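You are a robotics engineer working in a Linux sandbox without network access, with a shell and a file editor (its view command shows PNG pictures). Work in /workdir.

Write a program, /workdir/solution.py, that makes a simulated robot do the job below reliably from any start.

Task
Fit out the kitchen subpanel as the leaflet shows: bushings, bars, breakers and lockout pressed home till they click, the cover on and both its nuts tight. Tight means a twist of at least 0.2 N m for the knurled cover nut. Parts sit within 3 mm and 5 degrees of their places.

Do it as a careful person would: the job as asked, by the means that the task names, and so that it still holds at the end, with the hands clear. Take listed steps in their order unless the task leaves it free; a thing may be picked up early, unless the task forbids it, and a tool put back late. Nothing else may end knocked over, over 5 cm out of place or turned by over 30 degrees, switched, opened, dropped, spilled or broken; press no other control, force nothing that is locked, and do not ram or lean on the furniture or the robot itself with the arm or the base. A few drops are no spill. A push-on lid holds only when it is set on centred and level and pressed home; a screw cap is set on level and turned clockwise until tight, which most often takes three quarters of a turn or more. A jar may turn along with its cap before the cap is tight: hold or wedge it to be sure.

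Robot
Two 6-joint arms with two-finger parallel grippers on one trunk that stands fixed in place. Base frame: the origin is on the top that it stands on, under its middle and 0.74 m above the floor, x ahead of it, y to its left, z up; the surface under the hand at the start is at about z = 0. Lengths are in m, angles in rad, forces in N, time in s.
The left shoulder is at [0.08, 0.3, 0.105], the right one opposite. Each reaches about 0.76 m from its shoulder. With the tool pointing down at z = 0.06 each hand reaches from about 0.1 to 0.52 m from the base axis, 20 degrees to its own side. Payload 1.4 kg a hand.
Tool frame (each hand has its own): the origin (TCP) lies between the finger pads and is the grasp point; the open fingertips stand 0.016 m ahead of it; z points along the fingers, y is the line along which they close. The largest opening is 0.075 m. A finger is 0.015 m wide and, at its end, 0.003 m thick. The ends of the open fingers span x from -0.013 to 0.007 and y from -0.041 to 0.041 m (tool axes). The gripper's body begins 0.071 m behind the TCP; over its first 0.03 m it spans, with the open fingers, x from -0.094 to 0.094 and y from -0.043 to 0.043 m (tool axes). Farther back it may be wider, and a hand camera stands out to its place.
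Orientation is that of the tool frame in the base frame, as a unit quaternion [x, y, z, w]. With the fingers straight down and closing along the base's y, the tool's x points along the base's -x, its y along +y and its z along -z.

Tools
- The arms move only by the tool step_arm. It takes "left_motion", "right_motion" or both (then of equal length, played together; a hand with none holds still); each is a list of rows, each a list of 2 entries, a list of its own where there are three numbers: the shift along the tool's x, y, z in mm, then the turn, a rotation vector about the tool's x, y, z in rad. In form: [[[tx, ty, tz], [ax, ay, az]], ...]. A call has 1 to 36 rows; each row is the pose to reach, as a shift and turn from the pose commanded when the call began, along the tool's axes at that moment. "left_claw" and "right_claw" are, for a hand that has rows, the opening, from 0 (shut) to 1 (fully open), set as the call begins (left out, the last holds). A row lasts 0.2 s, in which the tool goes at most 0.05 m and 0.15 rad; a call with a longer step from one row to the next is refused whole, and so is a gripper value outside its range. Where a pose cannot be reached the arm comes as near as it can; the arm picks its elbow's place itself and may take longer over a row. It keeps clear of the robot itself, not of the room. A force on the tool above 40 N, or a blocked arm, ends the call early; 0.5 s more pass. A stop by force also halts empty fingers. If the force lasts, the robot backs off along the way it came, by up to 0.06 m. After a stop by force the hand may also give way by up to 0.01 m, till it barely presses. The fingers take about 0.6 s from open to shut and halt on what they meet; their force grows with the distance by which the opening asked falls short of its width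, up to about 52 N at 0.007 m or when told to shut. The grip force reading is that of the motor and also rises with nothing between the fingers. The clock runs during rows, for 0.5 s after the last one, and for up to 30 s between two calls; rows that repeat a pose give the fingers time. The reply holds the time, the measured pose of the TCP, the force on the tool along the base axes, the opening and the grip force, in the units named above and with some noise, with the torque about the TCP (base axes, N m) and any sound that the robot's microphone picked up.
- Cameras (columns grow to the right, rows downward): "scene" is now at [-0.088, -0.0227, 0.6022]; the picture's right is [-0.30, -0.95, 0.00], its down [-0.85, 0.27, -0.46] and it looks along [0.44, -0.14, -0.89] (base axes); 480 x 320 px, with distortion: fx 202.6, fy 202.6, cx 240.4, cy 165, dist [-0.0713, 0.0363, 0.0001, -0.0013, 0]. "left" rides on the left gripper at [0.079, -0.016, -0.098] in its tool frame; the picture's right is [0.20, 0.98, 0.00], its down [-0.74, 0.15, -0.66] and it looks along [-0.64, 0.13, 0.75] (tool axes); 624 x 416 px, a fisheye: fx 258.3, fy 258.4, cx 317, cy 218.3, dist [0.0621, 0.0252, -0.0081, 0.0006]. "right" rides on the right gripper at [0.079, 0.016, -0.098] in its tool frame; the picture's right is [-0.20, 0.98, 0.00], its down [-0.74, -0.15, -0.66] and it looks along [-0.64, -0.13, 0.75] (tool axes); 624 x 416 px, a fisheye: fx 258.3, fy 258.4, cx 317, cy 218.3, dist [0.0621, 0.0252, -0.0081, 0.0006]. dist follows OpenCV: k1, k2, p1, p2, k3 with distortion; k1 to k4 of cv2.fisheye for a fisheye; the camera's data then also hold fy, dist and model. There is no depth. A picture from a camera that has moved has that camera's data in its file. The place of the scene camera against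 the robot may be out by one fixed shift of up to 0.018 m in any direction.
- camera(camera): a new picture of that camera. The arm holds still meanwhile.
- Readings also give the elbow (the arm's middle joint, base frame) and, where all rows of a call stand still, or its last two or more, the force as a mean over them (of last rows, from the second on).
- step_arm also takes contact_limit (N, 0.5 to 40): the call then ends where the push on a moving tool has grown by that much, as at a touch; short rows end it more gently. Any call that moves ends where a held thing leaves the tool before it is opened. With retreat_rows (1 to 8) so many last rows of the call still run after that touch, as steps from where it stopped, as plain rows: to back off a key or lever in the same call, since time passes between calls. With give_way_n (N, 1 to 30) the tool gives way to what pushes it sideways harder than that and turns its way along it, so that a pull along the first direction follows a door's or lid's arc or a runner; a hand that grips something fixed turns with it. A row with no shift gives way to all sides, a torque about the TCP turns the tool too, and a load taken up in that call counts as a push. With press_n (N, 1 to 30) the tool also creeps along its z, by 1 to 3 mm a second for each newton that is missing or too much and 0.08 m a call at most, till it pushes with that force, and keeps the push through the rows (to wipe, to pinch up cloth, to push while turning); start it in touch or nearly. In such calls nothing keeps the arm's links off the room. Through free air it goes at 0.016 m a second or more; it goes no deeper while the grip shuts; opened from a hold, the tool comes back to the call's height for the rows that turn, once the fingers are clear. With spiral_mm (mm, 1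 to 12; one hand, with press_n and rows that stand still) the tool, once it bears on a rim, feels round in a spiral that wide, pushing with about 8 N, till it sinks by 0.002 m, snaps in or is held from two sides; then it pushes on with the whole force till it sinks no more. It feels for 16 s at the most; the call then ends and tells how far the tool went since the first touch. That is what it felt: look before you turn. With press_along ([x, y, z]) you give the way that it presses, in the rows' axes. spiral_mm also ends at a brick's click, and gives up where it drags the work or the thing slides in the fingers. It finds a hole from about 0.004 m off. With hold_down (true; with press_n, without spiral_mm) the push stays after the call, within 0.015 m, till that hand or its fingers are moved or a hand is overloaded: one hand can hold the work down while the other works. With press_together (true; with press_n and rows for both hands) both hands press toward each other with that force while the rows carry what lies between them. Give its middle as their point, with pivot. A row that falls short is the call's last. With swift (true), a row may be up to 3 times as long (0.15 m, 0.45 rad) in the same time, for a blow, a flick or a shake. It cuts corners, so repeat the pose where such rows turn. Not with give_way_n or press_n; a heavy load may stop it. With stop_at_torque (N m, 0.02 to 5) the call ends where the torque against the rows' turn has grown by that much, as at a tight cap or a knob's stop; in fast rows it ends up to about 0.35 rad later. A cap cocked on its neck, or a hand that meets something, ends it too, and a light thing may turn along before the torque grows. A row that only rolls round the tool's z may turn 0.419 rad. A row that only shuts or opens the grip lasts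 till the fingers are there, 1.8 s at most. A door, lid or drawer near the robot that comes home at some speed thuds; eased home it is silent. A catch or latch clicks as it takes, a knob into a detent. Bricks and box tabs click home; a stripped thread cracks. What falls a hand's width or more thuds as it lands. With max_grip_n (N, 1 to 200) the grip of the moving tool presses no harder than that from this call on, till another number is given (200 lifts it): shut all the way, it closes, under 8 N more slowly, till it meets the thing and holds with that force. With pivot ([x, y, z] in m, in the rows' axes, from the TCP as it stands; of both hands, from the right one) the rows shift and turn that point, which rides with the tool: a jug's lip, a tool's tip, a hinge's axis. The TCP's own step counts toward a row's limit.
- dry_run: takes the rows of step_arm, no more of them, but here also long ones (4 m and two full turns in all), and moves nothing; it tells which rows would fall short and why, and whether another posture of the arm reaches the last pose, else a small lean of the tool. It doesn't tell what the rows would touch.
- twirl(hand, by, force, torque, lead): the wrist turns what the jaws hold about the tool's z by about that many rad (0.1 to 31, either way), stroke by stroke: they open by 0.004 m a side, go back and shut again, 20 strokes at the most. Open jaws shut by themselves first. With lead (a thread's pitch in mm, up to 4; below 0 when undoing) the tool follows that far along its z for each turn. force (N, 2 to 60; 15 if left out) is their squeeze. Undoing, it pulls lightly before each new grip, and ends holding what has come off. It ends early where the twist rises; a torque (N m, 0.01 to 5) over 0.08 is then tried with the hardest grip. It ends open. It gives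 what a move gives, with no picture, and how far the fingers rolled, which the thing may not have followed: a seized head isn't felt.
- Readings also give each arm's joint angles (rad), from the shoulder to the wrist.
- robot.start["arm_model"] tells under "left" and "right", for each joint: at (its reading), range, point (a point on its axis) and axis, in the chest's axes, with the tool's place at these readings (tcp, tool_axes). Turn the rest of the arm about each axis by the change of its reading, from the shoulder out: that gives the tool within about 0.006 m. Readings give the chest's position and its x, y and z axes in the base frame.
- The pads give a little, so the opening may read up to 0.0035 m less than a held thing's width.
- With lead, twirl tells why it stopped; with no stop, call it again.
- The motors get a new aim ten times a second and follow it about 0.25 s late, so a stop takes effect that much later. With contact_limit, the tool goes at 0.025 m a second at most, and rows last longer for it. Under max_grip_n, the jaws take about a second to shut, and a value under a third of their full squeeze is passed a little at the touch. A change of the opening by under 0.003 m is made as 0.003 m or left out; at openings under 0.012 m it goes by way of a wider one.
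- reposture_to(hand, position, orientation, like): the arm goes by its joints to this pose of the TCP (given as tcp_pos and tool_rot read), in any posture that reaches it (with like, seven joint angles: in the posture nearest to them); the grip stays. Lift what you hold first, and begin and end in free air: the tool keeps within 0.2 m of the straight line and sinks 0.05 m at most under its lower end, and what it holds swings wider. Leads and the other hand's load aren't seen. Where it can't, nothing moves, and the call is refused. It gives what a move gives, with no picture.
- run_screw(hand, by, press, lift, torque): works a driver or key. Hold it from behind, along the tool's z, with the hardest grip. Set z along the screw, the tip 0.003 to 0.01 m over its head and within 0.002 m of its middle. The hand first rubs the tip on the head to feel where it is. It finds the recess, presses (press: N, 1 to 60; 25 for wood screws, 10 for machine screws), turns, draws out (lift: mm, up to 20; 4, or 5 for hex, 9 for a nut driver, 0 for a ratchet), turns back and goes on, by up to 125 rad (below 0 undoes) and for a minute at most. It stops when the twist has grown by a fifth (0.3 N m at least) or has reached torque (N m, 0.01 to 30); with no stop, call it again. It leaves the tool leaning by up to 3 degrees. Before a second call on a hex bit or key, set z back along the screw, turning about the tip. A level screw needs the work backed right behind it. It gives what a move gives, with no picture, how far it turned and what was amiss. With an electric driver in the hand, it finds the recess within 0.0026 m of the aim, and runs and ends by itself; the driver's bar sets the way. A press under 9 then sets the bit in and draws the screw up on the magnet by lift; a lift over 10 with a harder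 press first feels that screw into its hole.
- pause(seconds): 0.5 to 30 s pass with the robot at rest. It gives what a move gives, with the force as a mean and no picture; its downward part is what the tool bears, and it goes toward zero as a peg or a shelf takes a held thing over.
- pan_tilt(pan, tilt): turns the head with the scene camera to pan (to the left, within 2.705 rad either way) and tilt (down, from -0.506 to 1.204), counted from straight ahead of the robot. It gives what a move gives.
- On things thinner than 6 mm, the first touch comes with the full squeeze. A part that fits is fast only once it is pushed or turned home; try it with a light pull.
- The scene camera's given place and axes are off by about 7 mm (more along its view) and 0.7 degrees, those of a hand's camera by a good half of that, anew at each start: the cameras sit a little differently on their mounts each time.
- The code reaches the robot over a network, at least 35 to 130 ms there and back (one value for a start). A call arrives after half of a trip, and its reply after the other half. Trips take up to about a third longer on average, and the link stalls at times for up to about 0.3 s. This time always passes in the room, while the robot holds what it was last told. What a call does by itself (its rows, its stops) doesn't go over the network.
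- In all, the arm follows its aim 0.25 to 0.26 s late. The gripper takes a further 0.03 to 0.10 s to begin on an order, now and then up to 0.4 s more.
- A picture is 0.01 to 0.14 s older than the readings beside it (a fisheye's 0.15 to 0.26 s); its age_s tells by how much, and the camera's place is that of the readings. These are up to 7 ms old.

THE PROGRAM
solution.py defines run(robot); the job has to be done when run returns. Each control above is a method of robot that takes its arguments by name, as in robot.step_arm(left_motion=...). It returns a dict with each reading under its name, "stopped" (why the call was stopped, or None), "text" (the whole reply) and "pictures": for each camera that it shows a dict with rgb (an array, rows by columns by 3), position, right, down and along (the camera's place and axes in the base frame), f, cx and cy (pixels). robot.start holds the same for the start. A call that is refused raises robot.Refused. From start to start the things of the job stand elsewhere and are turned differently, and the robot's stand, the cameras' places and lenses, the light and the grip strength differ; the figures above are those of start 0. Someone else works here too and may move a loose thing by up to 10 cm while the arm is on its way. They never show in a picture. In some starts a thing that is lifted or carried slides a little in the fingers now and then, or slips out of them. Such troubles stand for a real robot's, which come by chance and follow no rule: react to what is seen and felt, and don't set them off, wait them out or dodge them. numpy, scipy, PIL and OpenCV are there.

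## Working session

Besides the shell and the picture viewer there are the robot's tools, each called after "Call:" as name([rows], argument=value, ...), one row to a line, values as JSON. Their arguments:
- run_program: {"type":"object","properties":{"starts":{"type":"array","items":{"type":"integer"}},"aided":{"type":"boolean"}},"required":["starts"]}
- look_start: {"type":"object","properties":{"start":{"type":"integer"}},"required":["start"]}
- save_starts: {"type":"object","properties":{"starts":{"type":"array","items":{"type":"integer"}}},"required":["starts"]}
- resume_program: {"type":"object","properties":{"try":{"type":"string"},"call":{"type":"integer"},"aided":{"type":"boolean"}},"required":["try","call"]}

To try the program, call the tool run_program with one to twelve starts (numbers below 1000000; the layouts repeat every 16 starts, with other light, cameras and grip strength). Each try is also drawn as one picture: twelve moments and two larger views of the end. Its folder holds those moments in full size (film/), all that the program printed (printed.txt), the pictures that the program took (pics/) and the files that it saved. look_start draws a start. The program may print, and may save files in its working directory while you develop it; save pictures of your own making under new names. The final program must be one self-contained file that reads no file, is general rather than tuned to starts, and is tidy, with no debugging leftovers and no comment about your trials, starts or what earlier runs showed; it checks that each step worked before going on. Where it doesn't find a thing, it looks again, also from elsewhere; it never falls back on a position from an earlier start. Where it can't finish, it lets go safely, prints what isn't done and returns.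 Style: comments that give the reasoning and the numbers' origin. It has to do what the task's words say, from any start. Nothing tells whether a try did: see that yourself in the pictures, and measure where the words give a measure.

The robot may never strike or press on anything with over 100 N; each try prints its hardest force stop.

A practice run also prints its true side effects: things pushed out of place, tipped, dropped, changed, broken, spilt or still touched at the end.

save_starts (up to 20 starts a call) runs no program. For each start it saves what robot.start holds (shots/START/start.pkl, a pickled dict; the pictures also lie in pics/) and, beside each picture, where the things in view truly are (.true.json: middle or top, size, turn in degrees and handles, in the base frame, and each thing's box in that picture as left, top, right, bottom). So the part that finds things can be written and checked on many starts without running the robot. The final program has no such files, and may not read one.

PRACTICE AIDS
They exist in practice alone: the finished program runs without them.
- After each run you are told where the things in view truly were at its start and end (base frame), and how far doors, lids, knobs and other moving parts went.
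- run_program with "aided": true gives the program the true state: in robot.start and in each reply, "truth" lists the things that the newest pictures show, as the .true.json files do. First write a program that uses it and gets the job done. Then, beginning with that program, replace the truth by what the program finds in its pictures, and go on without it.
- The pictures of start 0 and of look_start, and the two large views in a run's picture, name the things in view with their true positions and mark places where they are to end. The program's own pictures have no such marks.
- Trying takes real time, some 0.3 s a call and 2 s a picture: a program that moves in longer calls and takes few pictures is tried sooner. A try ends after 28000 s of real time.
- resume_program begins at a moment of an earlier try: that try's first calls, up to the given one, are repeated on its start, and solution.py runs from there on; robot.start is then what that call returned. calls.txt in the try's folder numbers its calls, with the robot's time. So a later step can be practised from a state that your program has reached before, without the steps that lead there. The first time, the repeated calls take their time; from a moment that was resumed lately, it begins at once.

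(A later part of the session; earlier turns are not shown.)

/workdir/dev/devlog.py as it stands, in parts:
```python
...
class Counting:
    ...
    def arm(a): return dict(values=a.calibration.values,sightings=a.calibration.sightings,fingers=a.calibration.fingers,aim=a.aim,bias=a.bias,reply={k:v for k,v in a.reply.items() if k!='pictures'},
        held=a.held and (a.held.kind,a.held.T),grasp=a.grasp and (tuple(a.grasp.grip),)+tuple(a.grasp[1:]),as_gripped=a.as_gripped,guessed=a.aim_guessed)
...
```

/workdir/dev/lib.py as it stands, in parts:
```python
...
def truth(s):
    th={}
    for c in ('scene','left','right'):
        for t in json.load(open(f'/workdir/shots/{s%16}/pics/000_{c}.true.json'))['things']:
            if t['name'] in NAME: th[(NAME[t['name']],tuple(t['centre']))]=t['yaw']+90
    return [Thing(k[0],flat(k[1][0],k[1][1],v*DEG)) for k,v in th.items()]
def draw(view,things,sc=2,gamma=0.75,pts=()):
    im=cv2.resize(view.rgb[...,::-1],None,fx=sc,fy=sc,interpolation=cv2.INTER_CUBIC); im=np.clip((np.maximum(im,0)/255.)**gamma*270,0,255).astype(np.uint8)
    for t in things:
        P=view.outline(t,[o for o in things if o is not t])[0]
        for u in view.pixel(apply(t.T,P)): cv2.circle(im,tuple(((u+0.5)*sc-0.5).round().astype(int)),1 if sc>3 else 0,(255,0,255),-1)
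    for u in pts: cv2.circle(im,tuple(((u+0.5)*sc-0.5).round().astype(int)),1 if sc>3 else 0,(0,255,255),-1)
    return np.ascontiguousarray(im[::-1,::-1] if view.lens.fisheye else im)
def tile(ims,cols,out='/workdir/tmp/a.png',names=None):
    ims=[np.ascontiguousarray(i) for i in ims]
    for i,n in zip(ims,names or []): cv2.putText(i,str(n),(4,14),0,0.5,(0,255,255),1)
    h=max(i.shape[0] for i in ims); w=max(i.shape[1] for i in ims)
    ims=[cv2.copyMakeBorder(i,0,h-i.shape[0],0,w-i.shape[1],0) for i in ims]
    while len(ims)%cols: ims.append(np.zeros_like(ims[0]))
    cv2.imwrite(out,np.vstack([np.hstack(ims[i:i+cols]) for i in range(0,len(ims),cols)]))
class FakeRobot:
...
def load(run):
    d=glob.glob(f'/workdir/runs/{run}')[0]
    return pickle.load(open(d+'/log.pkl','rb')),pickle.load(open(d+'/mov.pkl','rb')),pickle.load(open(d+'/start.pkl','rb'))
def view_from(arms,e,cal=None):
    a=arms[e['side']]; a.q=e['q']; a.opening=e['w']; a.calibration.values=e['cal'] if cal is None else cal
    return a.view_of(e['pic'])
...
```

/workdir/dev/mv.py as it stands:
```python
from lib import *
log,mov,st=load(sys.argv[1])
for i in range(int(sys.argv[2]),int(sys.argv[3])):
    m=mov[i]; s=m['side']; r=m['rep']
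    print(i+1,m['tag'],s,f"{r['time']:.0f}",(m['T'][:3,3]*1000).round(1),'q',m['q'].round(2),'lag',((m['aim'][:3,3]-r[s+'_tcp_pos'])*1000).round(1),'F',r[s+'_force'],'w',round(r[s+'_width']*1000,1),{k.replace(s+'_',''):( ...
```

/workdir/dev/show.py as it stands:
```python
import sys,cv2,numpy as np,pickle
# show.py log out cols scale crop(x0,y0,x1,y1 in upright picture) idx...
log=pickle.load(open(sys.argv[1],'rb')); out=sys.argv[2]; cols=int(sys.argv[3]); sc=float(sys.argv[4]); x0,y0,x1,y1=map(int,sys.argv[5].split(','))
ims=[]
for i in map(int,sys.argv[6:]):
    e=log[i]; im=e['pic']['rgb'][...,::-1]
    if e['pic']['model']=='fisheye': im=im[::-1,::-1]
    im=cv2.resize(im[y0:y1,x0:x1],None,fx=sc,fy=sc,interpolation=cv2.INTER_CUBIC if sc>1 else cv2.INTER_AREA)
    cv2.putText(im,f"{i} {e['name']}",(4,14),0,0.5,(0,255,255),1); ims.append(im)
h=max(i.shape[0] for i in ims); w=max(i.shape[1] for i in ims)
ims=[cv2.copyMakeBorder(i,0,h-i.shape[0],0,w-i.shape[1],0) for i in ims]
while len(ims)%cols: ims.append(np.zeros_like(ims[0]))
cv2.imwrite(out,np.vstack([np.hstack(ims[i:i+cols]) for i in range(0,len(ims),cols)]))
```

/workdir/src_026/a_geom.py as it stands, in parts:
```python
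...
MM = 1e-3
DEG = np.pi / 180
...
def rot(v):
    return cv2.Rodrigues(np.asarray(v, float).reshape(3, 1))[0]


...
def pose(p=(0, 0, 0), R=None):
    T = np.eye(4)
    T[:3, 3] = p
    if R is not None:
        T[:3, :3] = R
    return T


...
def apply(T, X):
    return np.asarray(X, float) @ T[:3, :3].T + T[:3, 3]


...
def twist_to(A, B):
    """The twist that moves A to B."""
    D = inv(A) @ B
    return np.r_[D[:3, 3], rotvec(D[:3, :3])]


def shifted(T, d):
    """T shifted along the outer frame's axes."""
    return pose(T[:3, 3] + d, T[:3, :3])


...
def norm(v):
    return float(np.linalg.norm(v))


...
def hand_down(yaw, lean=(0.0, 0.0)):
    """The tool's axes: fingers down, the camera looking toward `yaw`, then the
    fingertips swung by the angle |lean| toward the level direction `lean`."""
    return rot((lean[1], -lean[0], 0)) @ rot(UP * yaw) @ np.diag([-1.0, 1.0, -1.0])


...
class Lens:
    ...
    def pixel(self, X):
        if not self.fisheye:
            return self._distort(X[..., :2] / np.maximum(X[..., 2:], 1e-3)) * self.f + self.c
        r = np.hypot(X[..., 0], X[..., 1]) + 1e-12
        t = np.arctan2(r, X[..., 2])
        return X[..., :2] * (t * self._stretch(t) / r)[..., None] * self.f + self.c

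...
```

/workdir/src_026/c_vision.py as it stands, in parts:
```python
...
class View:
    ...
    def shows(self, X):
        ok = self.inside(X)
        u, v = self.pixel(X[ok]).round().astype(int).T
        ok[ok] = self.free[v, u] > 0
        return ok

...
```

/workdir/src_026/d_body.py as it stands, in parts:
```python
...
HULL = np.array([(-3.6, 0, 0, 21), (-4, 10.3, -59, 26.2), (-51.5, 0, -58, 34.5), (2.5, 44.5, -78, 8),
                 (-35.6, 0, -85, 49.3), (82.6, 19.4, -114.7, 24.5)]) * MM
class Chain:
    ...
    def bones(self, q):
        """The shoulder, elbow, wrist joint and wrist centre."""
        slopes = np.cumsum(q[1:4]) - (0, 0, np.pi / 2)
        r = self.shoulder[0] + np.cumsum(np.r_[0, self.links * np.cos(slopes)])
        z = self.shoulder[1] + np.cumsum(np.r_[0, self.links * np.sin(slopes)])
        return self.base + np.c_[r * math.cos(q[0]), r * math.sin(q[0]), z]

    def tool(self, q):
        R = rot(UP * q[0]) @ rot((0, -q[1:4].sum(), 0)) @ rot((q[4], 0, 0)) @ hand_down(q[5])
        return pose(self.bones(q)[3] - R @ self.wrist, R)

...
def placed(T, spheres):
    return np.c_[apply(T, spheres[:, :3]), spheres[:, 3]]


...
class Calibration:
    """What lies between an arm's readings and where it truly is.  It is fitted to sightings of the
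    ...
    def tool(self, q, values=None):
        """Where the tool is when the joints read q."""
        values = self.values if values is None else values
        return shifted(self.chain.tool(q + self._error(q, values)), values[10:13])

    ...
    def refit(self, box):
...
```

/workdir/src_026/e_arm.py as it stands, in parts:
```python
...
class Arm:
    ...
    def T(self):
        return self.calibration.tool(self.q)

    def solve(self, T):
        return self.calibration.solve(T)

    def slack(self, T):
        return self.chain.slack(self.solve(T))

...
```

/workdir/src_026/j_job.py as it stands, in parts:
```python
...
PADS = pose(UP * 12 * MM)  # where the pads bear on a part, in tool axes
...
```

```bash
cd /workdir/dev && python mv.py 026_start209 100 118 | cut -c1-230; cat > t74.py <<'E'
from lib import *
for run,a,b in (('026_start209',100,118),('026_start211',100,135)):
    log,mov,st=load(run); arm=Arm(FakeRobot(st),'right'); ch=arm.chain
    for i in range(a,b):
        m=mov[i]
        if m['side']!='right': continue
        q=m['q']; w=m['rep']['right_width']
        fingers = HULL[:4] + np.outer((1, 1, 1, 0), (0, w / 2, 0, 0))
        hull = placed(ch.tool(q), np.vstack([fingers, fingers * (1, -1, 1, 1), HULL[4:]]))
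        plate = ch.base + np.array([(13, -80, 48), (13, 80, 48)]) * MM
        out=[]
        for (A, B), radius in ((ch.bones(q)[:2], 39.5 * MM), (plate, 20.5 * MM)):
            nearest = A + np.outer(np.clip((hull[:, :3] - A) @ (B - A) / norm(B - A) ** 2, 0, 1), B - A)
            g=(np.linalg.norm(hull[:, :3] - nearest, axis=1) - hull[:, 3]) - radius
            out.append((round(g.min()*1000,1),int(g.argmin())))
        print(i+1,m['tag'],q.round(2),round(w*1000),out,'short' if any('out of reach' in x for x in m['extra']) else '')
E
python t74.py
```

```text
101 pick right 259 [ 140.7 -355.   106.6] q [-0.93  1.96 -2.02 -0.14  0.1  -0.39] lag [-1.6  1.5  1.7] F [2.2, -1.7, 1.3] w 45.5 {'motion': 10, 'claw': 0.6} 
102 pick right 261 [ 140.3 -353.    51.2] q [-0.92  1.92 -2.22  0.1   0.1  -0.39] lag [-0.   1.3  0. ] F [-0.2, -0.6, 1.1] w 45.5 {'motion': 6} 
103 pick right 262 [ 141.  -352.5   43.8] q [-0.91  1.91 -2.25  0.14  0.1  -0.39] lag [ 0.   1.1 -0.9] F [-0.8, 0.1, 0.8] w 45.5 {'motion': 2, 'claw': 0.6} 
104 pick right 263 [ 141.  -351.7   42.9] q [-0.92  1.89 -2.24  0.14  0.11 -0.39] lag [-0.2  1.2 -0.9] F [0.6, 1.3, 1.4] w 45.5 {'motion': 1} 
105 pick right 264 [ 143.6 -351.2   28. ] q [-0.92  1.86 -2.29  0.21  0.13 -0.39] lag [-2.9  0.9 -2.3] F [0.2, -0.9, 3.8] w 45.4 {'motion': 4} 
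106 pick right 266 [ 143.6 -350.7   26.8] q [-0.92  1.86 -2.29  0.22  0.13 -0.39] lag [-3.   0.5 -1.1] F [1.3, -0.6, 3.9] w 45.2 {'motion': 11, 'press_n': 4} 
107 pick right 266 [ 144.8 -351.2   27. ] q [-0.92  1.85 -2.29  0.22  0.13 -0.39] lag [-1.1  0.5 -3.2] F [-0.8, 2.2, -1.2] w 45.4 {'motion': 4, 'contact_limit': 1}  the force on the tool changed by as muc
108 pick right 268 [ 144.8 -351.6   27.1] q [-0.92  1.85 -2.29  0.22  0.13 -0.39] lag [ 0.   0.4 -0.1] F [-0.5, 1.3, -0.4] w 45.4 {'motion': 5, 'claw': 0.6} 
109 pick right 270 [ 144.8 -351.9  101. ] q [-0.92  1.94 -2.04 -0.12  0.13 -0.4 ] lag [ 0.   0.2 11.1] F [-0.7, -0.2, -2.3] w 45.5 {'motion': 8} 
110 pick right 272 [ 143.7 -351.6   29.8] q [-0.92  1.86 -2.28  0.2   0.13 -0.39] lag [ 1.1 -0.  -2.7] F [-0.2, -0.7, 1.7] w 45.4 {'motion': 6} 
111 recover right 273 [ 144.9 -351.9   29.7] q [-0.92  1.86 -2.28  0.21  0.13 -0.4 ] lag [-0.1  0.3 -2.6] F [2.0, -2.2, 2.2] w 49.1 {'motion': 5, 'claw': 0.66} 
112 recover right 275 [ 143.9 -351.3   82.5] q [-0.92  1.94 -2.11 -0.04  0.13 -0.4 ] lag [ 1.1 -0.8 29.6] F [0.9, 0.9, -1.7] w 49.4 {'motion': 8} 
113 recover right 276 [ 144.1 -352.6   33. ] q [-0.93  1.86 -2.27  0.19  0.13 -0.39] lag [ 0.7  0.7 -3.3] F [0.4, -0.7, 2.1] w 49.4 {'motion': 5} 
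114 recover right 278 [ 145.7 -352.    32.1] q [-0.93  1.85 -2.27  0.2   0.14 -0.39] lag [-0.9  0.1 -2.5] F [2.5, -1.0, 3.0] w 53.2 {'motion': 5, 'claw': 0.71} 
115 recover right 280 [ 144.6 -353.5   91.7] q [-0.94  1.93 -2.07 -0.08  0.14 -0.38] lag [ 1.1  1.4 20.4] F [1.9, 0.2, -2.7] w 53.4 {'motion': 8} 
116 recover right 282 [ 145.9 -349.6   33.2] q [-0.93  1.86 -2.27  0.19  0.15 -0.4 ] lag [-0.2 -2.3 -1.2] F [1.4, -0.5, 2.7] w 53.3 {'motion': 6} 
117 recover right 283 [ 147.3 -349.4   33.3] q [-0.92  1.86 -2.27  0.19  0.15 -0.4 ] lag [-1.6 -2.5 -1.3] F [0.6, -1.1, 2.5] w 57.1 {'motion': 5, 'claw': 0.76} 
118 recover right 284 [ 147.5 -348.8   52.9] q [-0.92  1.89 -2.21  0.09  0.15 -0.41] lag [ 0.  -0.9 59.1] F [-0.5, -0.2, -1.4] w 57.3 {'motion': 8} 
101 pick [-0.93  1.96 -2.02 -0.14  0.1  -0.39] 46 [(np.float64(-0.0), 4), (np.float64(32.2), 4)] 
102 pick [-0.92  1.92 -2.22  0.1   0.1  -0.39] 46 [(np.float64(0.1), 5), (np.float64(1.9), 4)] 
103 pick [-0.91  1.91 -2.25  0.14  0.1  -0.39] 46 [(np.float64(-0.0), 5), (np.float64(2.4), 4)] 
104 pick [-0.92  1.89 -2.24  0.14  0.11 -0.39] 46 [(np.float64(-0.0), 5), (np.float64(2.5), 4)] 
105 pick [-0.92  1.86 -2.29  0.21  0.13 -0.39] 45 [(np.float64(3.5), 5), (np.float64(6.7), 5)] 
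106 pick [-0.92  1.86 -2.29  0.22  0.13 -0.39] 45 [(np.float64(3.7), 5), (np.float64(6.0), 5)] short
107 pick [-0.92  1.85 -2.29  0.22  0.13 -0.39] 45 [(np.float64(4.6), 5), (np.float64(6.7), 5)] 
108 pick [-0.92  1.85 -2.29  0.22  0.13 -0.39] 45 [(np.float64(4.8), 5), (np.float64(6.6), 5)] 
109 pick [-0.92  1.94 -2.04 -0.12  0.13 -0.4 ] 46 [(np.float64(1.1), 4), (np.float64(30.3), 4)] short
110 pick [-0.92  1.86 -2.28  0.2   0.13 -0.39] 45 [(np.float64(3.6), 5), (np.float64(8.1), 5)] 
111 recover [-0.92  1.86 -2.28  0.21  0.13 -0.4 ] 49 [(np.float64(3.5), 5), (np.float64(7.3), 5)] 
112 recover [-0.92  1.94 -2.11 -0.04  0.13 -0.4 ] 49 [(np.float64(2.3), 4), (np.float64(15.5), 4)] short
113 recover [-0.93  1.86 -2.27  0.19  0.13 -0.39] 49 [(np.float64(3.1), 5), (np.float64(5.8), 4)] 
114 recover [-0.93  1.85 -2.27  0.2   0.14 -0.39] 53 [(np.float64(3.1), 5), (np.float64(5.9), 4)] 
115 recover [-0.94  1.93 -2.07 -0.08  0.14 -0.38] 53 [(np.float64(0.9), 4), (np.float64(20.6), 4)] short
116 recover [-0.93  1.86 -2.27  0.19  0.15 -0.4 ] 53 [(np.float64(1.4), 5), (np.float64(5.7), 4)] 
117 recover [-0.92  1.86 -2.27  0.19  0.15 -0.4 ] 57 [(np.float64(1.1), 5), (np.float64(5.2), 4)] 
118 recover [-0.92  1.89 -2.21  0.09  0.15 -0.41] 57 [(np.float64(-0.5), 5), (np.float64(3.4), 4)] short
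101 recover [-0.58  1.76 -2.09  0.19  0.03 -0.7 ] 49 [(np.float64(46.1), 5), (np.float64(61.0), 4)] 
102 recover [-0.58  1.81 -1.88 -0.06  0.03 -0.7 ] 49 [(np.float64(52.7), 4), (np.float64(81.5), 4)] 
103 rake [-0.6   2.25 -2.04 -0.1   0.23  0.03] 0 [(np.float64(-4.8), 9), (np.float64(68.2), 0)] short
104 rake [-0.58  1.81 -1.88 -0.07  0.04 -0.69] 0 [(np.float64(68.9), 0), (np.float64(100.0), 0)] 
105 recover [-0.58  1.81 -1.88 -0.06  0.04 -0.69] 24 [(np.float64(60.1), 4), (np.float64(90.3), 4)] 
106 recover [-0.58  1.82 -1.79 -0.16  0.05 -0.68] 24 [(np.float64(62.5), 4), (np.float64(102.6), 4)] 
107 rake [-0.6   2.27 -2.   -0.17  0.25  0.1 ] 0 [(np.float64(-5.6), 9), (np.float64(72.5), 0)] short
108 rake [-0.58  1.83 -1.8  -0.17  0.05 -0.67] 0 [(np.float64(67.9), 0), (np.float64(109.4), 0)] 
109 recover [-0.57  1.83 -1.8  -0.17  0.05 -0.67] 24 [(np.float64(58.9), 4), (np.float64(100.7), 4)] 
110 recover [-0.56  1.99 -1.78 -0.18  0.04 -0.69] 24 [(np.float64(62.0), 4), (np.float64(112.8), 4)] 
111 rake [-0.59  2.45 -2.   -0.17  0.23  0.07] 0 [(np.float64(-4.6), 9), (np.float64(75.3), 0)] short
112 rake [-0.55  2.   -1.79 -0.19  0.06 -0.68] 0 [(np.float64(68.2), 0), (np.float64(119.8), 0)] 
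113 recover [-0.55  2.   -1.79 -0.19  0.06 -0.68] 24 [(np.float64(59.1), 4), (np.float64(111.3), 4)] 
114 recover [-0.56  2.14 -1.76 -0.18  0.06 -0.67] 24 [(np.float64(66.2), 4), (np.float64(124.4), 4)] 
115 rake [-0.57  2.47 -1.99 -0.17  0.26  0.1 ] 0 [(np.float64(-4.6), 9), (np.float64(79.7), 0)] short
116 rake [-0.57  2.14 -1.77 -0.18  0.08 -0.64] 0 [(np.float64(72.5), 0), (np.float64(130.1), 0)] 
117 recover [-0.57  2.14 -1.77 -0.18  0.08 -0.64] 24 [(np.float64(63.5), 4), (np.float64(121.4), 4)] 
118 recover [-0.58  2.25 -1.75 -0.17  0.08 -0.63] 24 [(np.float64(72.3), 4), (np.float64(133.9), 4)] 
119 rake [-0.64  2.52 -1.97 -0.18  0.28  0.13] 0 [(np.float64(-3.5), 9), (np.float64(85.9), 0)] short
120 rake [-0.65  2.52 -1.97 -0.18  0.28  0.15] 0 [(np.float64(-4.5), 9), (np.float64(85.5), 0)] short
121 recover [-0.64  2.53 -1.97 -0.18  0.28  0.15] 24 [(np.float64(-4.9), 9), (np.float64(80.5), 4)] 
122 recover [-0.61  2.64 -1.92 -0.17  0.25  0.12] 24 [(np.float64(3.4), 9), (np.float64(97.8), 4)] 
123 rake [-0.68  2.66 -2.   -0.15  0.36  0.41] 0 [(np.float64(-9.7), 9), (np.float64(88.4), 0)] short
124 rake [-0.68  2.66 -2.   -0.15  0.36  0.42] 0 [(np.float64(-9.7), 9), (np.float64(88.3), 0)] short
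125 recover [-0.64  2.65 -2.   -0.15  0.35  0.4 ] 24 [(np.float64(-10.3), 9), (np.float64(84.6), 4)] 
126 recover [-0.56  2.66 -1.91 -0.18  0.3   0.34] 24 [(np.float64(0.3), 9), (np.float64(103.0), 4)] 
127 rake [-0.52  2.69 -2.01 -0.17  0.33  0.45] 0 [(np.float64(-10.5), 9), (np.float64(80.7), 0)] short
128 rake [-0.51  2.66 -1.92 -0.18  0.27  0.32] 0 [(np.float64(-1.2), 9), (np.float64(99.4), 0)] 
129 recover [-0.49  2.67 -1.92 -0.18  0.27  0.29] 24 [(np.float64(-1.0), 9), (np.float64(98.7), 4)] 
130 recover [-0.54  2.66 -1.92 -0.18  0.29  0.33] 28 [(np.float64(-0.2), 9), (np.float64(101.3), 4)] 
131 recover [-0.56  2.64 -1.82 -0.24  0.31  0.38] 28 [(np.float64(9.3), 9), (np.float64(117.3), 4)] 
132 recover [-0.57  2.64 -1.82 -0.24  0.3   0.38] 28 [(np.float64(9.3), 9), (np.float64(117.2), 4)] short
133 recover [-0.75  2.63 -1.82 -0.28  0.4   0.53] 28 [(np.float64(11.7), 9), (np.float64(117.9), 4)] 
134 recover [-0.68  2.63 -1.82 -0.26  0.37  0.49] 32 [(np.float64(11.2), 9), (np.float64(118.4), 4)] Traceback (most recent call last):
  File "/workdir/dev/t74.py", line 5, in <module>
    m=mov[i]
      ~~~^^^
IndexError: list index out of range
```

```bash
cd /workdir/dev && python show.py ../runs/026_start209/log.pkl ../tmp/a.png 2 1.2 0,0,624,416 36 37 38 39
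```

```text
(no output)
```

View /workdir/tmp/a.png

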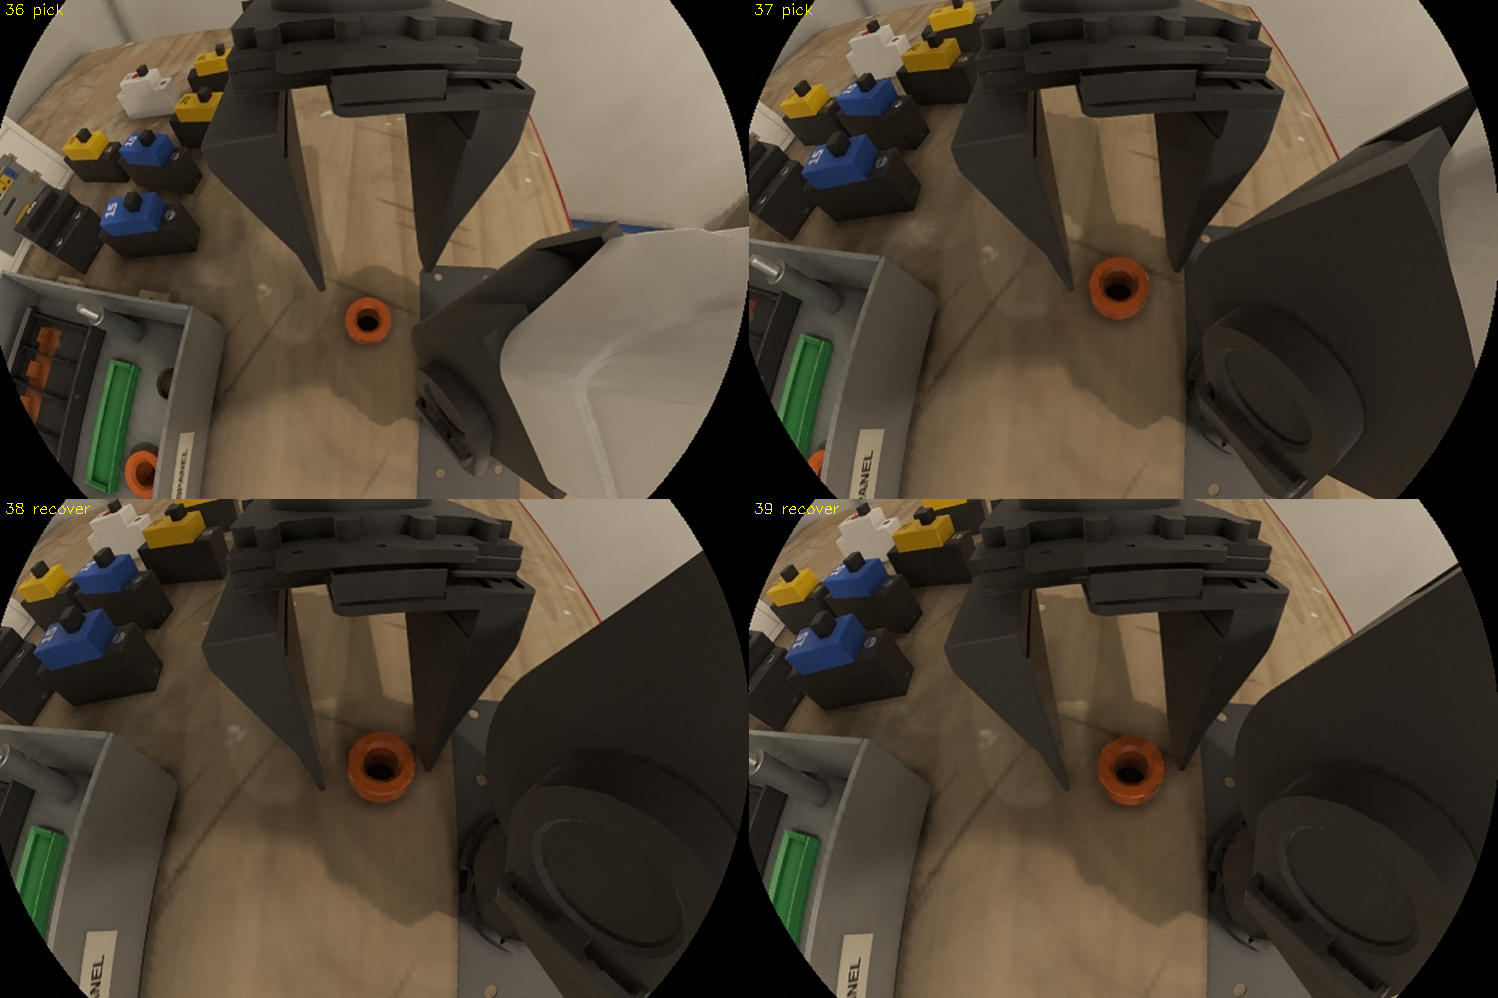

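```bash
cd /workdir/dev && grep -n "pedestal\|mast\|parked arm" ../src/b_shapes.py ../src/c_vision*.py | cut -c1-260; cat > t75.py <<'E'
from lib import *
import re
# at every grip: calibrated / raw position of the fingertips against the true place of the part
rows=[]
for d in sorted(glob.glob('/workdir/runs/026_*')):
    run=os.path.basename(d); s=int(run.split('start')[1]); log,mov,st=load(run); tr=truth(s)
    arms={k:Arm(FakeRobot(st),k) for k in ('left','right')}
    out=[]
    for m in mov:
        if m['tag']=='pick' and m['args'].get('max_grip_n')==200:
            a=arms[m['side']]; P=apply(m['T'],PADS[:3,3]); R=apply(a.chain.tool(m['q']),PADS[:3,3])
            c=[t for t in tr if t.kind in('bushing','nut')]
            t=min(c,key=lambda t:norm((t.T[:3,3]-P)[:2]))
            if norm((t.T[:3,3]-P)[:2])<0.03 and P[2]<0.03:
                out.append(np.r_[m['side']=='left',t.T[:2,3]*1000,(P-t.T[:3,3])[:2]*1000,(R-t.T[:3,3])[:2]*1000])
    out=np.array(out); r=out[out[:,0]==0]
    print(run,'n',len(r),'cal',r[:,3:5].mean(0).round(1),r[:,3:5].std(0).round(1),'raw',r[:,5:7].mean(0).round(1),r[:,5:7].std(0).round(1),'| left',out[out[:,0]==1][:,3:].mean(0).round(1) if out[:,0].any() else '')
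    rows.append(r)
r=np.vstack(rows); A=np.c_[np.ones(len(r)),(r[:,1:3]-(300,-300))/100]
for k,n in ((3,'cal x'),(4,'cal y'),(5,'raw x'),(6,'raw y')):
    c=np.linalg.lstsq(A,r[:,k],rcond=None)[0]; print(n,c.round(1),(r[:,k]-A@c).std().round(1))
E
python t75.py
```

```text
../src/b_shapes.py:182:# The robot's own feet: the head's mast, and each arm's plate and pedestal.
../src/b_shapes.py:183:SHAPES["mast"] = Shape([disc("grey", -30, 0, 55, (0, 600), sharp=False)])
../src/b_shapes.py:184:SHAPES["pedestal"] = Shape([block("black", 32, 102, (0, 5), sharp=False), disc("black", 0, 0, 48, (0, 150), sharp=False)])
../src/b_shapes.py:185:# The room that a parked arm takes, from its base along its swing.
../src/b_shapes.py:186:SHAPES["parked arm"] = Shape([block("black", (-60, 300), 65, (120, 480), sharp=False)])
../src/c_vision2.py:126:            possible &= (other.kind != "pedestal") | (np.linalg.norm((X - other.T[:3, 3])[:, :2], axis=1) > 0.18)
026_start200 n 5 cal [-10.2   1.3] [2.3 1.7] raw [-4.7 -5.5] [3.8 7.2] | left [-11.3   1.1   4.3  -1.3]
026_start201 n 5 cal [-0.2  4.5] [3.6 3.6] raw [-2.4 -0.3] [2.8 3.8] | left [-3.9 -0.3  2.1  2.5]
026_start202 n 4 cal [10.1  1.6] [3.3 2.8] raw [5.8 5.4] [4.  6.1] | left [1.3 6.7 4.1 0.3]
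026_start203 n 4 cal [-19.8   3.5] [1.2 0.5] raw [-6.3 -7.5] [ 4.6 11.9] | left [-18.2   0.2   3.3   0.8]
026_start204 n 5 cal [ 8.9 -2.3] [3.2 1. ] raw [4.4 1.7] [2.1 5.9] | left 
026_start205 n 4 cal [15.2  5. ] [2.2 0.7] raw [-0.9 10. ] [2.2 2.3] | left [5.3 4.9 2.2 4. ]
026_start206 n 4 cal [6.4 0.2] [2.  3.4] raw [ 1.9 -0.3] [1.3 2.6] | left [ 0.8 -2.1  5.1 -0.8]
026_start207 n 4 cal [12.6  2.6] [1.4 1.8] raw [3.9 5.4] [1.2 0.8] | left [  3.8   8.3   5.2 -12.2]
026_start208 n 4 cal [3.9 1.5] [0.9 1.5] raw [0.3 3.7] [0.5 0.2] | left [ 1.6 -1.9  2.2 -0.1]
026_start209 n 3 cal [ 9.  -0.8] [0.6 2. ] raw [4.6 5.7] [2.2 1.2] | left 
026_start210 n 5 cal [ 7.4 -0.1] [2.6 3.6] raw [1.8 0.5] [2.2 2.7] | left [-0.7  7.7  4.5 -5.8]
026_start211 n 3 cal [20.6  3. ] [2.4 2.5] raw [ 0.8 11.6] [0.5 1.7] | left 
cal x [ 2.5 -1.8 -0.8] 10.3
cal y [ 2.4  1.3 -0.2] 3.0
raw x [ 0.4 -0.5  0.1] 4.5
raw y [ 1.3 -0.5 -0.4] 7.3
```

```bash
cd /workdir/dev && cat mklay.py | head -30; python - <<'E'
import json
for s in (0,1,2):
  d=json.load(open(f'/workdir/shots/{s}/pics/000_scene.true.json'))
  print([k for k in d], [t for t in d['things'] if 'box' in t['name'] or 'leaf' in t['name']][:2])
E
ls /workdir/runs | tr '\n' ' '; ls /workdir/runs/026_start209 | grep -v ckpt
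```

```text
from lib import *
out={}
for s in range(16):
    st=start(s); job=Job(FakeRobot(st)); v=job.find_box(); w=job.world; parts=truth(s)
    for it in range(2):
        def outline(T):
            cols=[]
            for p in parts:
                if p.kind in ('neutral','nut'): continue
                P,N,step,wt=v.outline(p.at(T@p.T),[o.at(T@o.T) for o in parts if o is not p]+w.fixed())
                cols.append((apply(p.T,P),N,step,wt))
            return [np.concatenate(c) for c in zip(*cols)]
        f=v.adjust(np.eye(4),spread_of(15,15,1,1),outline,(6,5,4,3,2,2,2))
        v.place=inv(f.T)@v.place
        b=v.fit(w.box.at(upright(inv(f.T)@w.box.T)*1.0),parts,spread_of(10,3,0.3,3),(4,3,2,2)); old=w.box.T
        w.box.T=flat(*b.T[:2,3],yaw_of(b.T))
    w.leaflet.T=Finder(v).leaflet(w.box)[1]
    out[s]=(w.box.T,w.leaflet.T); print(s,round(f.share,2),round(b.share,2),b.T[:3,3],round(yaw_of(b.T)/DEG,1),w.leaflet.T[:2,3])
pickle.dump(out,open('../tmp/layouts.pkl','wb'))
for run in ('010_start7','010_start9','010_start10','013_start4','013_start5','013_start14'):
    log,mov,st=load(run); e=log[40]; print(run,e['things'][0][1][:2,3],round(yaw_of(e['things'][0][1])/DEG,1),e['things'][1][1][:2,3])
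['time_s', 'things'] []
['time_s', 'things'] []
['time_s', 'things'] []
002_start1 003_start0 004_start0 005_start0 006_start0 007_start12 007_start3 007_start6 007_start7 008_start3 008_start7 009_start10 009_start7 009_start9 010_start10 010_start7 010_start9 011_start7 012_start7 013_start14 013_start4 013_start5 014_start21 015_start21 016_start21 017_start30 017_start31 018_start31 019_start33 019_start34 019_start36 019_start47 020_start36 021_start36 022_start33 023_start33 024_start101 024_start106 025_start114 025_start115 025_start120 025_start124 026_start200 026_start201 026_start202 026_start203 026_start204 026_start205 026_start206 026_start207 026_start208 026_start209 026_start210 026_start211 calls.txt
dev.txt
film
film.png
log.pkl
mov.pkl
pics
printed.txt
solution.py
start.pkl
```

```bash
cd /workdir/dev && cat > t76.py <<'E'
from lib import *
import re
S=[]
for d in sorted(glob.glob('/workdir/runs/019_*')+glob.glob('/workdir/runs/02[456]_*')):
    run=os.path.basename(d); s=int(run.split('start')[1]); log,mov,st=load(run); tr=truth(s)
    ck=sorted(int(re.findall(r'ckpt_(\d+)',f)[0]) for f in glob.glob(d+'/ckpt_*.pkl'))
    c=pickle.load(open(d+f'/ckpt_{ck[-1]}.pkl','rb'))
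    out=[]
    for m in mov:
        if m['tag']=='pick' and m['args'].get('max_grip_n')==200 and m['side']=='right':
            P=apply(m['T'],PADS[:3,3]); t=min([t for t in tr if t.kind in('bushing','nut')],key=lambda t:norm((t.T[:3,3]-P)[:2]))
            if norm((t.T[:3,3]-P)[:2])<0.03 and P[2]<0.03: out.append((P-t.T[:3,3])[:2])
    off=np.median(out,0)
    S.append(dict(run=run,st={k:v for k,v in st.items()},off=off,box=c['box'],arms={k:(v['sightings'],v['fingers'],v['values']) for k,v in c['arms'].items()}))
pickle.dump(S,open('../tmp/cal_set.pkl','wb'))
V={'left':[],'right':[]}
for e in S:
    box=shifted(e['box'],-np.r_[e['off'],0])
    for side in V:
        a=Arm(FakeRobot(e['st']),side); c=a.calibration; c.sightings,c.fingers,_=e['arms'][side]
        c.SPREAD=Calibration.SPREAD.copy(); c.SPREAD[10:13]=(2*MM,2*MM,1*MM)
        c.refit(box); V[side].append(c.values)
        if side=='right': print(e['run'],len(c.sightings),(e['off']*1000).round(0),(c.values[:10]/DEG).round(1),(c.values[10:13]*1000).round(1))
for side,v in V.items():
    v=np.array(v)*np.r_[np.full(10,1/DEG),np.full(6,1000),np.full(3,1/DEG)]
    print(side,'mean',v.mean(0).round(1)); print(side,'std ',v.std(0).round(1))
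print(np.corrcoef(np.array(V['right'])[:,:10].T).round(1))
E
python t76.py
```

```text
019_start33 31 [ 6. -3.] [ 0.5  0.6 -0.1  1.5 -2.  -0.5 -0.3  0.3 -1.5 -0.9] [-4.4  1.  -0.1]
019_start34 43 [ 6. -0.] [ 0.9  0.7 -0.5  1.  -1.8  0.7 -0.3  0.3 -1.4 -0.9] [-3.5  0.6  0.4]
019_start36 37 [-7.  5.] [-0.3  0.4 -0.3 -1.3  1.5 -3.  -0.1 -0.1 -1.9 -1.2] [ 6.1 -9.6 -1. ]
019_start47 47 [ 4. -2.] [ 0.2  0.3  0.3  1.1 -1.5  0.7 -0.3 -0.4 -0.9 -1. ] [-4.5  0.2 -0.4]
024_start101 31 [10.  1.] [ 1.7  0.9 -0.6  2.1 -1.6 -2.  -0.4 -0.  -1.  -0.6] [-8.  -4.5  0.6]
024_start106 64 [12. -0.] [ 1.1  0.4  0.3  1.9 -1.9  0.9 -0.2 -0.7 -1.1 -1.4] [-11.7   1.    0.2]
025_start114 64 [ 3. -7.] [-0.5  0.8 -0.6  1.1 -1.7  1.1 -0.2 -0.1 -1.  -0.4] [-0.3  7.4  0.3]
025_start115 37 [21.  3.] [ 0.6  0.6  0.   3.3  1.7 -1.7 -0.3  1.  -1.5 -0.3] [-16.8  -4.    0.4]
025_start120 27 [-10.   4.] [ 0.1  0.3 -0.5 -2.2  1.4 -1.6 -0.2 -0.8 -0.9 -0.3] [10.9 -5.6 -0.3]
025_start124 9 [9. 1.] [ 1.   1.4 -1.   1.2 -1.   3.1 -1.8 -0.3 -0.1 -0.1] [-2.5 -1.2  0.9]
026_start200 51 [-9.  2.] [-0.3  0.4 -0.4 -2.3  1.4 -1.8 -0.2 -0.3 -1.  -0.6] [10.8 -4.  -1.3]
026_start201 54 [-0.  6.] [ 0.5  0.6 -0.2 -0.8  0.5  0.1 -0.3 -0.  -1.  -0.7] [ 4.9 -7.7 -1.1]
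026_start202 46 [11.  2.] [ 1.4  0.5  0.1  2.  -1.9  0.6 -0.3 -0.4 -1.1 -1.2] [-10.5  -0.8   0.5]
026_start203 50 [-20.   3.] [ 0.  -0.4  0.3 -4.5  0.4 -0.1  0.2 -0.7 -1.7 -1.2] [19.  -3.3 -2.1]
026_start204 47 [10. -2.] [ 1.1  0.3 -0.3  1.7 -0.9  3.7 -0.1 -0.1 -0.9 -0.4] [-7.7 -1.4  1.3]
026_start205 47 [14.  5.] [ 0.2  0.5  0.2  2.4  1.7 -2.3 -0.2  0.4 -1.2 -0.9] [-12.6  -6.   -0.1]
026_start206 49 [6. 1.] [ 0.2  0.5 -0.2  0.6  0.9  3.2 -0.4 -0.3 -1.  -0.9] [-4.2 -1.6 -0.2]
026_start207 47 [13.  3.] [ 2.   0.5  0.1  1.1 -1.6  0.6 -0.5 -0.4 -0.9 -1.1] [-9.3 -3.3 -0.3]
026_start208 48 [4. 2.] [ 0.1  0.3  0.3  0.4 -0.1  0.8 -0.3 -0.4 -1.1 -1. ] [-3.  -1.5 -0.4]
026_start209 10 [ 9. -1.] [ 1.1  0.7 -0.3  1.4 -1.9 -0.6 -0.7  1.   0.  -0.7] [-4.  -0.2  0.3]
026_start210 48 [8. 0.] [ 1.7  0.9 -0.6  1.1 -1.9  1.  -0.4 -0.1 -1.2 -0.6] [-4.3 -1.8 -0.1]
026_start211 11 [22.  4.] [ 1.3  1.5 -0.9  3.1  1.5 -2.5 -1.3  1.6 -1.7 -1.3] [-11.9  -4.5   0.6]
left mean [-0.5 -0.8 -0.1 -0.9  1.2  1.4  0.7  0.  -0.3  0.5  0.5 -0.7  0.1 -0.  -1.4  0.7 -0.1  0.1  0. ]
left std  [1.4 0.7 1.  2.4 1.8 2.  0.5 0.8 0.4 0.4 5.9 1.7 0.4 2.2 1.8 3.5 0.2 0.2 0.2]
right mean [ 0.7  0.6 -0.2  0.7 -0.4  0.  -0.4 -0.  -1.1 -0.8 -3.1 -2.3 -0.1  0.8  0.7  0.9 -0.1  0.1  0. ]
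right std  [0.7 0.4 0.4 1.8 1.4 1.8 0.4 0.6 0.4 0.3 8.6 3.5 0.8 2.1 2.1 2.9 0.3 0.3 0.2]
[[ 1.   0.4 -0.1  0.5 -0.5  0.2 -0.4  0.2  0.3 -0.1]
 [ 0.4  1.  -0.8  0.6 -0.1 -0.  -0.8  0.6  0.3  0.3]
 [-0.1 -0.8  1.  -0.1 -0.   0.   0.6 -0.3 -0.2 -0.5]
 [ 0.5  0.6 -0.1  1.  -0.3  0.1 -0.4  0.6  0.1  0. ]
 [-0.5 -0.1 -0.  -0.3  1.  -0.5  0.1  0.2 -0.4  0. ]
 [ 0.2 -0.   0.   0.1 -0.5  1.  -0.2 -0.4  0.4  0.2]
 [-0.4 -0.8  0.6 -0.4  0.1 -0.2  1.  -0.4 -0.4 -0.3]
 [ 0.2  0.6 -0.3  0.6  0.2 -0.4 -0.4  1.  -0.1  0. ]
 [ 0.3  0.3 -0.2  0.1 -0.4  0.4 -0.4 -0.1  1.   0.5]
 [-0.1  0.3 -0.5  0.   0.   0.2 -0.3  0.   0.5  1. ]]
```

```bash
cd /workdir/dev && cat > t77.py <<'E'
from lib import *
ims=[];names=[]
for run in ('026_start203','026_start211','026_start200','025_start115'):
    log,mov,st=load(run); arms={k:Arm(FakeRobot(st),k) for k in ('left','right')}
    X=np.array([(0.095,y,0.005) for y in np.linspace(-0.4,-0.2,41)])
    best=[]
    for i,e in enumerate(log):
        if i<10: continue
        v=view_from(arms,e); sh=v.shows(X)
        if sh.sum()>25: best.append((np.linalg.norm(X-v.place[:3,3],axis=1).mean()+0.002*(41-sh.sum()),i))
    if not best: continue
    i=min(best)[1]; v=view_from(arms,log[i])
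    pts=np.vstack([X+(d,0,0) for d in (-0.02,0,0.02)])
    ims.append(draw(v,[],1.2,0.6,v.pixel(pts))); names.append(f'{run} {i} {log[i]["side"]}')
tile(ims,2,names=names)
E
python t77.py
```

```text
(no output)
```

View /workdir/tmp/a.png

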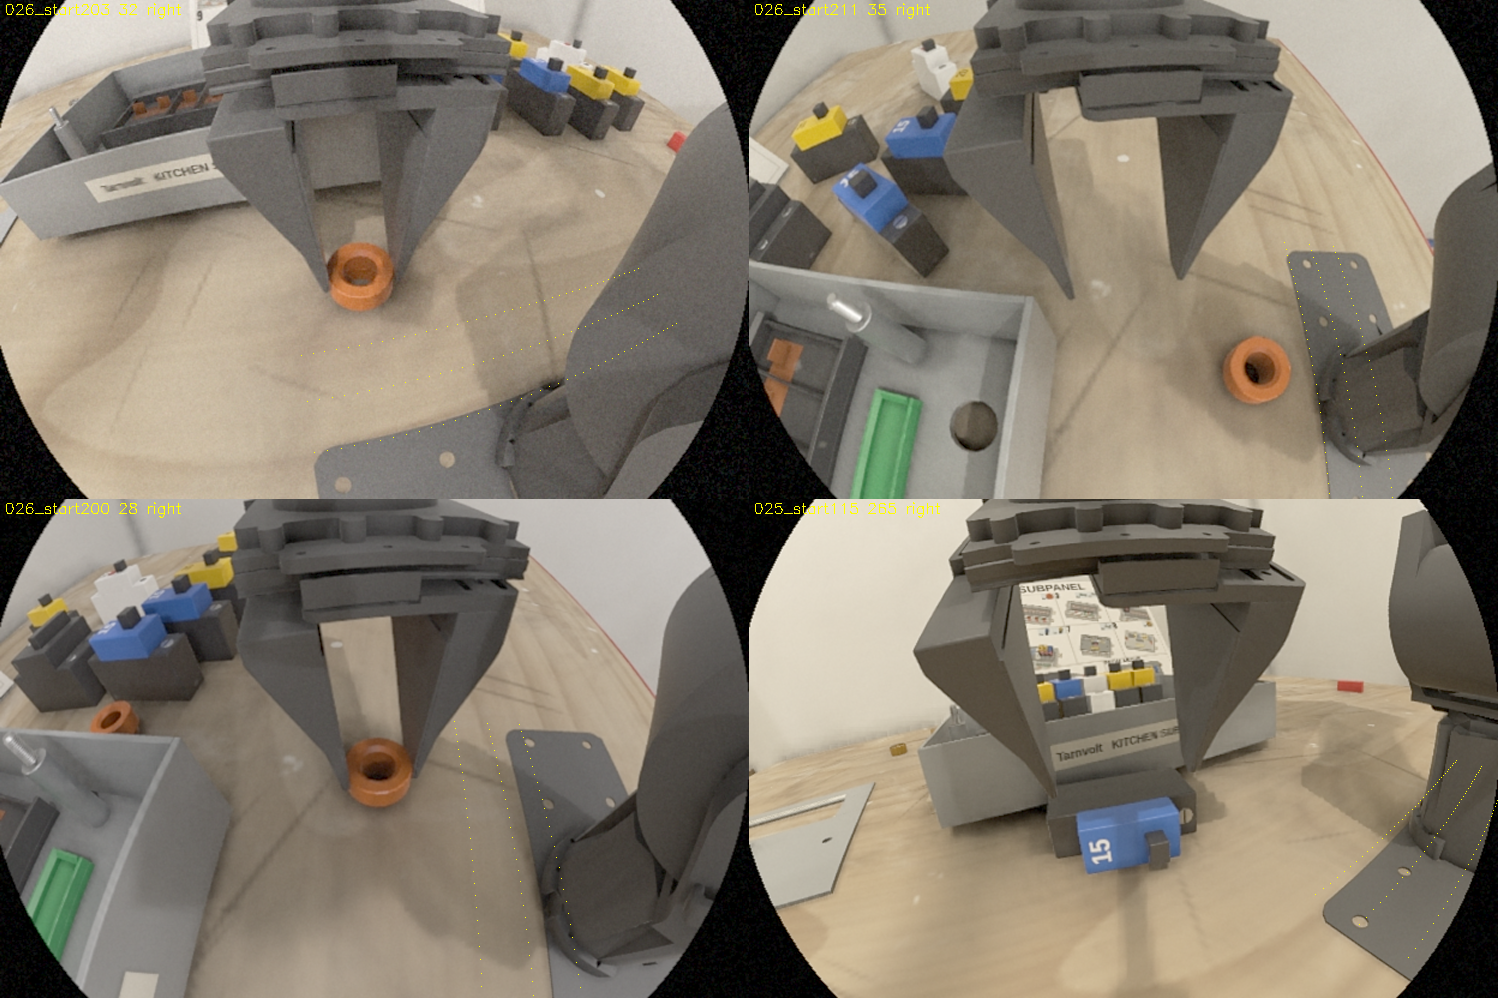

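```bash
cd /workdir/dev && cat > t78.py <<'E'
from lib import *
for run in ('026_start203','026_start211','026_start208'):
    log,mov,st=load(run); a=Arm(FakeRobot(st),'right'); M=st['arm_model']['right']
    print(run,a.chain.base,a.chain.shoulder,a.chain.links,a.chain.wrist,st['chest position'])
    print(np.array(M['point']).round(4).tolist(),M['tcp'],M['at'])
    D=[]
    for m in mov:
        if m['side']!='right': continue
        j=np.array(m['rep']['right_joint angles']); T=pose(np.array(M['tcp'])+st['chest position'],np.array(M['tool_axes']).T)
        for k in range(6,-1,-1):
            p=np.array(M['point'][k])+st['chest position']; T=pose(p)@pose(R=rot(np.array(M['axis'][k])*(j[k]-M['at'][k])))@pose(-p)@T
        R=a.chain.tool(m['q']); D.append(np.r_[(R[:3,3]-T[:3,3])*1000,twist_to(T,R)[3:]/DEG])
    D=np.array(D); print(' reading - FK(joints): mean',D.mean(0).round(2),'std',D.std(0).round(2))
E
python t78.py
```

```text
026_start203 [ 0.06 -0.3   0.  ] [0.02  0.105] [0.264 0.252 0.074] [-0.044 -0.    -0.166] [0.0001, -0.0, 0.1049]
[[0.06, -0.3, -0.0409], [0.071, -0.3167, 0.0], [0.071, -0.3167, 0.0], [0.0755, -0.3235, 0.2639], [0.2144, -0.5341, 0.2662], [0.2359, -0.5669, 0.1921], [0.2139, -0.534, 0.1569]] [0.1688, -0.5341, 0.0263] [-0.98803, 0.03107, 0.0, 1.77081, 1.34321, 1.57848, -0.98698]
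 reading - FK(joints): mean [-0.12 -0.01  0.07 -0.01 -0.    0.01] std [0.25 0.24 0.26 0.06 0.06 0.06]
026_start211 [ 0.06 -0.3   0.  ] [0.02  0.105] [0.264 0.252 0.074] [-0.044 -0.    -0.166] [-0.0, 0.0001, 0.105]
[[0.06, -0.3, -0.0409], [0.071, -0.3167, 0.0], [0.071, -0.3167, 0.0], [0.0753, -0.3234, 0.2639], [0.2135, -0.5344, 0.2669], [0.2352, -0.5676, 0.1929], [0.2134, -0.5348, 0.1576]] [0.1689, -0.5352, 0.0267] [-0.99117, 0.03019, 0.0, 1.76907, 1.34006, 1.57725, -0.98576]
 reading - FK(joints): mean [-0.08 -0.13  0.06 -0.   -0.    0.  ] std [0.21 0.22 0.22 0.06 0.07 0.07]
026_start208 [ 0.06 -0.3   0.  ] [0.02  0.105] [0.264 0.252 0.074] [-0.044  0.    -0.166] [-0.0, 0.0001, 0.105]
[[0.06, -0.3, -0.0409], [0.072, -0.316, 0.0], [0.072, -0.316, 0.0], [0.0792, -0.3256, 0.2638], [0.2302, -0.5276, 0.2663], [0.254, -0.5594, 0.1924], [0.2303, -0.528, 0.157]] [0.186, -0.5287, 0.0261] [-0.92869, 0.0452, 0.0, 1.7558, 1.33675, 1.57656, -0.9238]
 reading - FK(joints): mean [-0.01 -0.09  0.02  0.   -0.    0.  ] std [0.25 0.25 0.25 0.06 0.07 0.06]
```

```bash
cd /workdir/dev && cat > t79.py <<'E'
from lib import *
S=pickle.load(open('../tmp/cal_set.pkl','rb'))
C={'left':[],'right':[]}
for e in S:
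    box=shifted(e['box'],-np.r_[e['off'],0])
    for side in C:
        a=Arm(FakeRobot(e['st']),side); c=a.calibration; c.sightings,c.fingers,c.values=e['arms'][side]
        c.values=c.values.copy(); c.values[10:12]-=e['off']; C[side].append((a,c))
for side in C:
    res=[]
    for x,y,z,yaw in itertools.product(np.arange(0.15,0.56,0.05),np.arange(-0.55,0.56,0.05),(0.0,0.05,0.13),(0,-1.2,1.2)):
        T=pose((x,y,z),hand_down(yaw)); ch=C[side][0][0].chain; q=ch.solve(T)
        if ch.slack(q)<-0.3: continue
        E=np.array([c.tool(q)[:3,3]-T[:3,3] for a,c in C[side]])*1000
        res.append((E[:,:2].var(0).sum()**0.5,x,y,z,yaw,E.mean(0),E.std(0)))
    for r in sorted(res,key=lambda r:r[0])[:6]: print(side,np.round(r[:5],2),r[5].round(1),r[6].round(1))
    E=np.array([c.tool(a.q)[:3,3]-a.reading[:3,3] for a,c in C[side]])*1000; print(side,'start pose',E.mean(0).round(1),E.std(0).round(1))
print([tuple(np.round(e['st']['left_tcp_pos'][:2],2).tolist()) for e in S]); print([tuple(np.round(e['st']['right_tcp_pos'][:2],2).tolist()) for e in S])
E
python t79.py
```

```text
left [7.53 0.25 0.3  0.13 1.2 ] [-10.8  -2.1  -3.5] [7.2 2.1 2.5]
left [7.55 0.3  0.3  0.13 1.2 ] [-10.8  -1.5  -3.5] [7.3 1.8 2.6]
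left [7.61 0.2  0.3  0.13 1.2 ] [-10.6  -2.8  -3.3] [7.1 2.7 2.4]
left [7.63 0.35 0.3  0.13 1.2 ] [-10.8  -0.9  -3.4] [7.4 2.  2.7]
left [7.72 0.3  0.25 0.13 1.2 ] [-10.   -0.3  -3.8] [7.  3.2 2.8]
left [7.72 0.25 0.25 0.13 1.2 ] [-9.8 -0.7 -3.8] [7.  3.3 2.7]
left start pose [-10.7   0.   -1.8] [7.6 3.6 1.9]
right [ 2.48  0.35 -0.4   0.05  1.2 ] [ 0.3 -0.8  2.2] [1.5 2.  1.9]
right [ 2.5   0.35 -0.4   0.13  1.2 ] [-0.2 -0.7  2.1] [1.5 2.  2. ]
right [ 2.5   0.35 -0.35  0.05  0.  ] [-0.2 -0.7  1.3] [1.3 2.1 0.5]
right [ 2.53  0.35 -0.4   0.    1.2 ] [ 0.6 -0.8  2.2] [1.5 2.  1.9]
right [ 2.54  0.35 -0.35  0.    0.  ] [ 0.1 -0.8  1.4] [1.4 2.1 0.5]
right [ 2.55  0.35 -0.35  0.13  0.  ] [-0.6 -0.7  1.3] [1.4 2.1 0.5]
right start pose [-0.5 -3.9  1.7] [5.2 6.8 1.4]
[(0.4, 0.3), (0.4, 0.3), (0.4, 0.3), (0.4, 0.3), (0.4, 0.3), (0.4, 0.3), (0.4, 0.3), (0.4, 0.3), (0.4, 0.3), (0.4, 0.3), (0.4, 0.3), (0.4, 0.3), (0.4, 0.3), (0.4, 0.3), (0.4, 0.3), (0.4, 0.3), (0.4, 0.3), (0.4, 0.3), (0.4, 0.3), (0.4, 0.3), (0.4, 0.3), (0.4, 0.3)]
[(0.15, -0.55), (0.16, -0.54), (0.16, -0.54), (0.16, -0.54), (0.16, -0.54), (0.18, -0.53), (0.16, -0.54), (0.17, -0.54), (0.16, -0.54), (0.16, -0.54), (0.16, -0.54), (0.16, -0.54), (0.18, -0.53), (0.17, -0.53), (0.16, -0.54), (0.16, -0.54), (0.17, -0.54), (0.16, -0.54), (0.19, -0.53), (0.15, -0.55), (0.16, -0.54), (0.17, -0.54)]
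```

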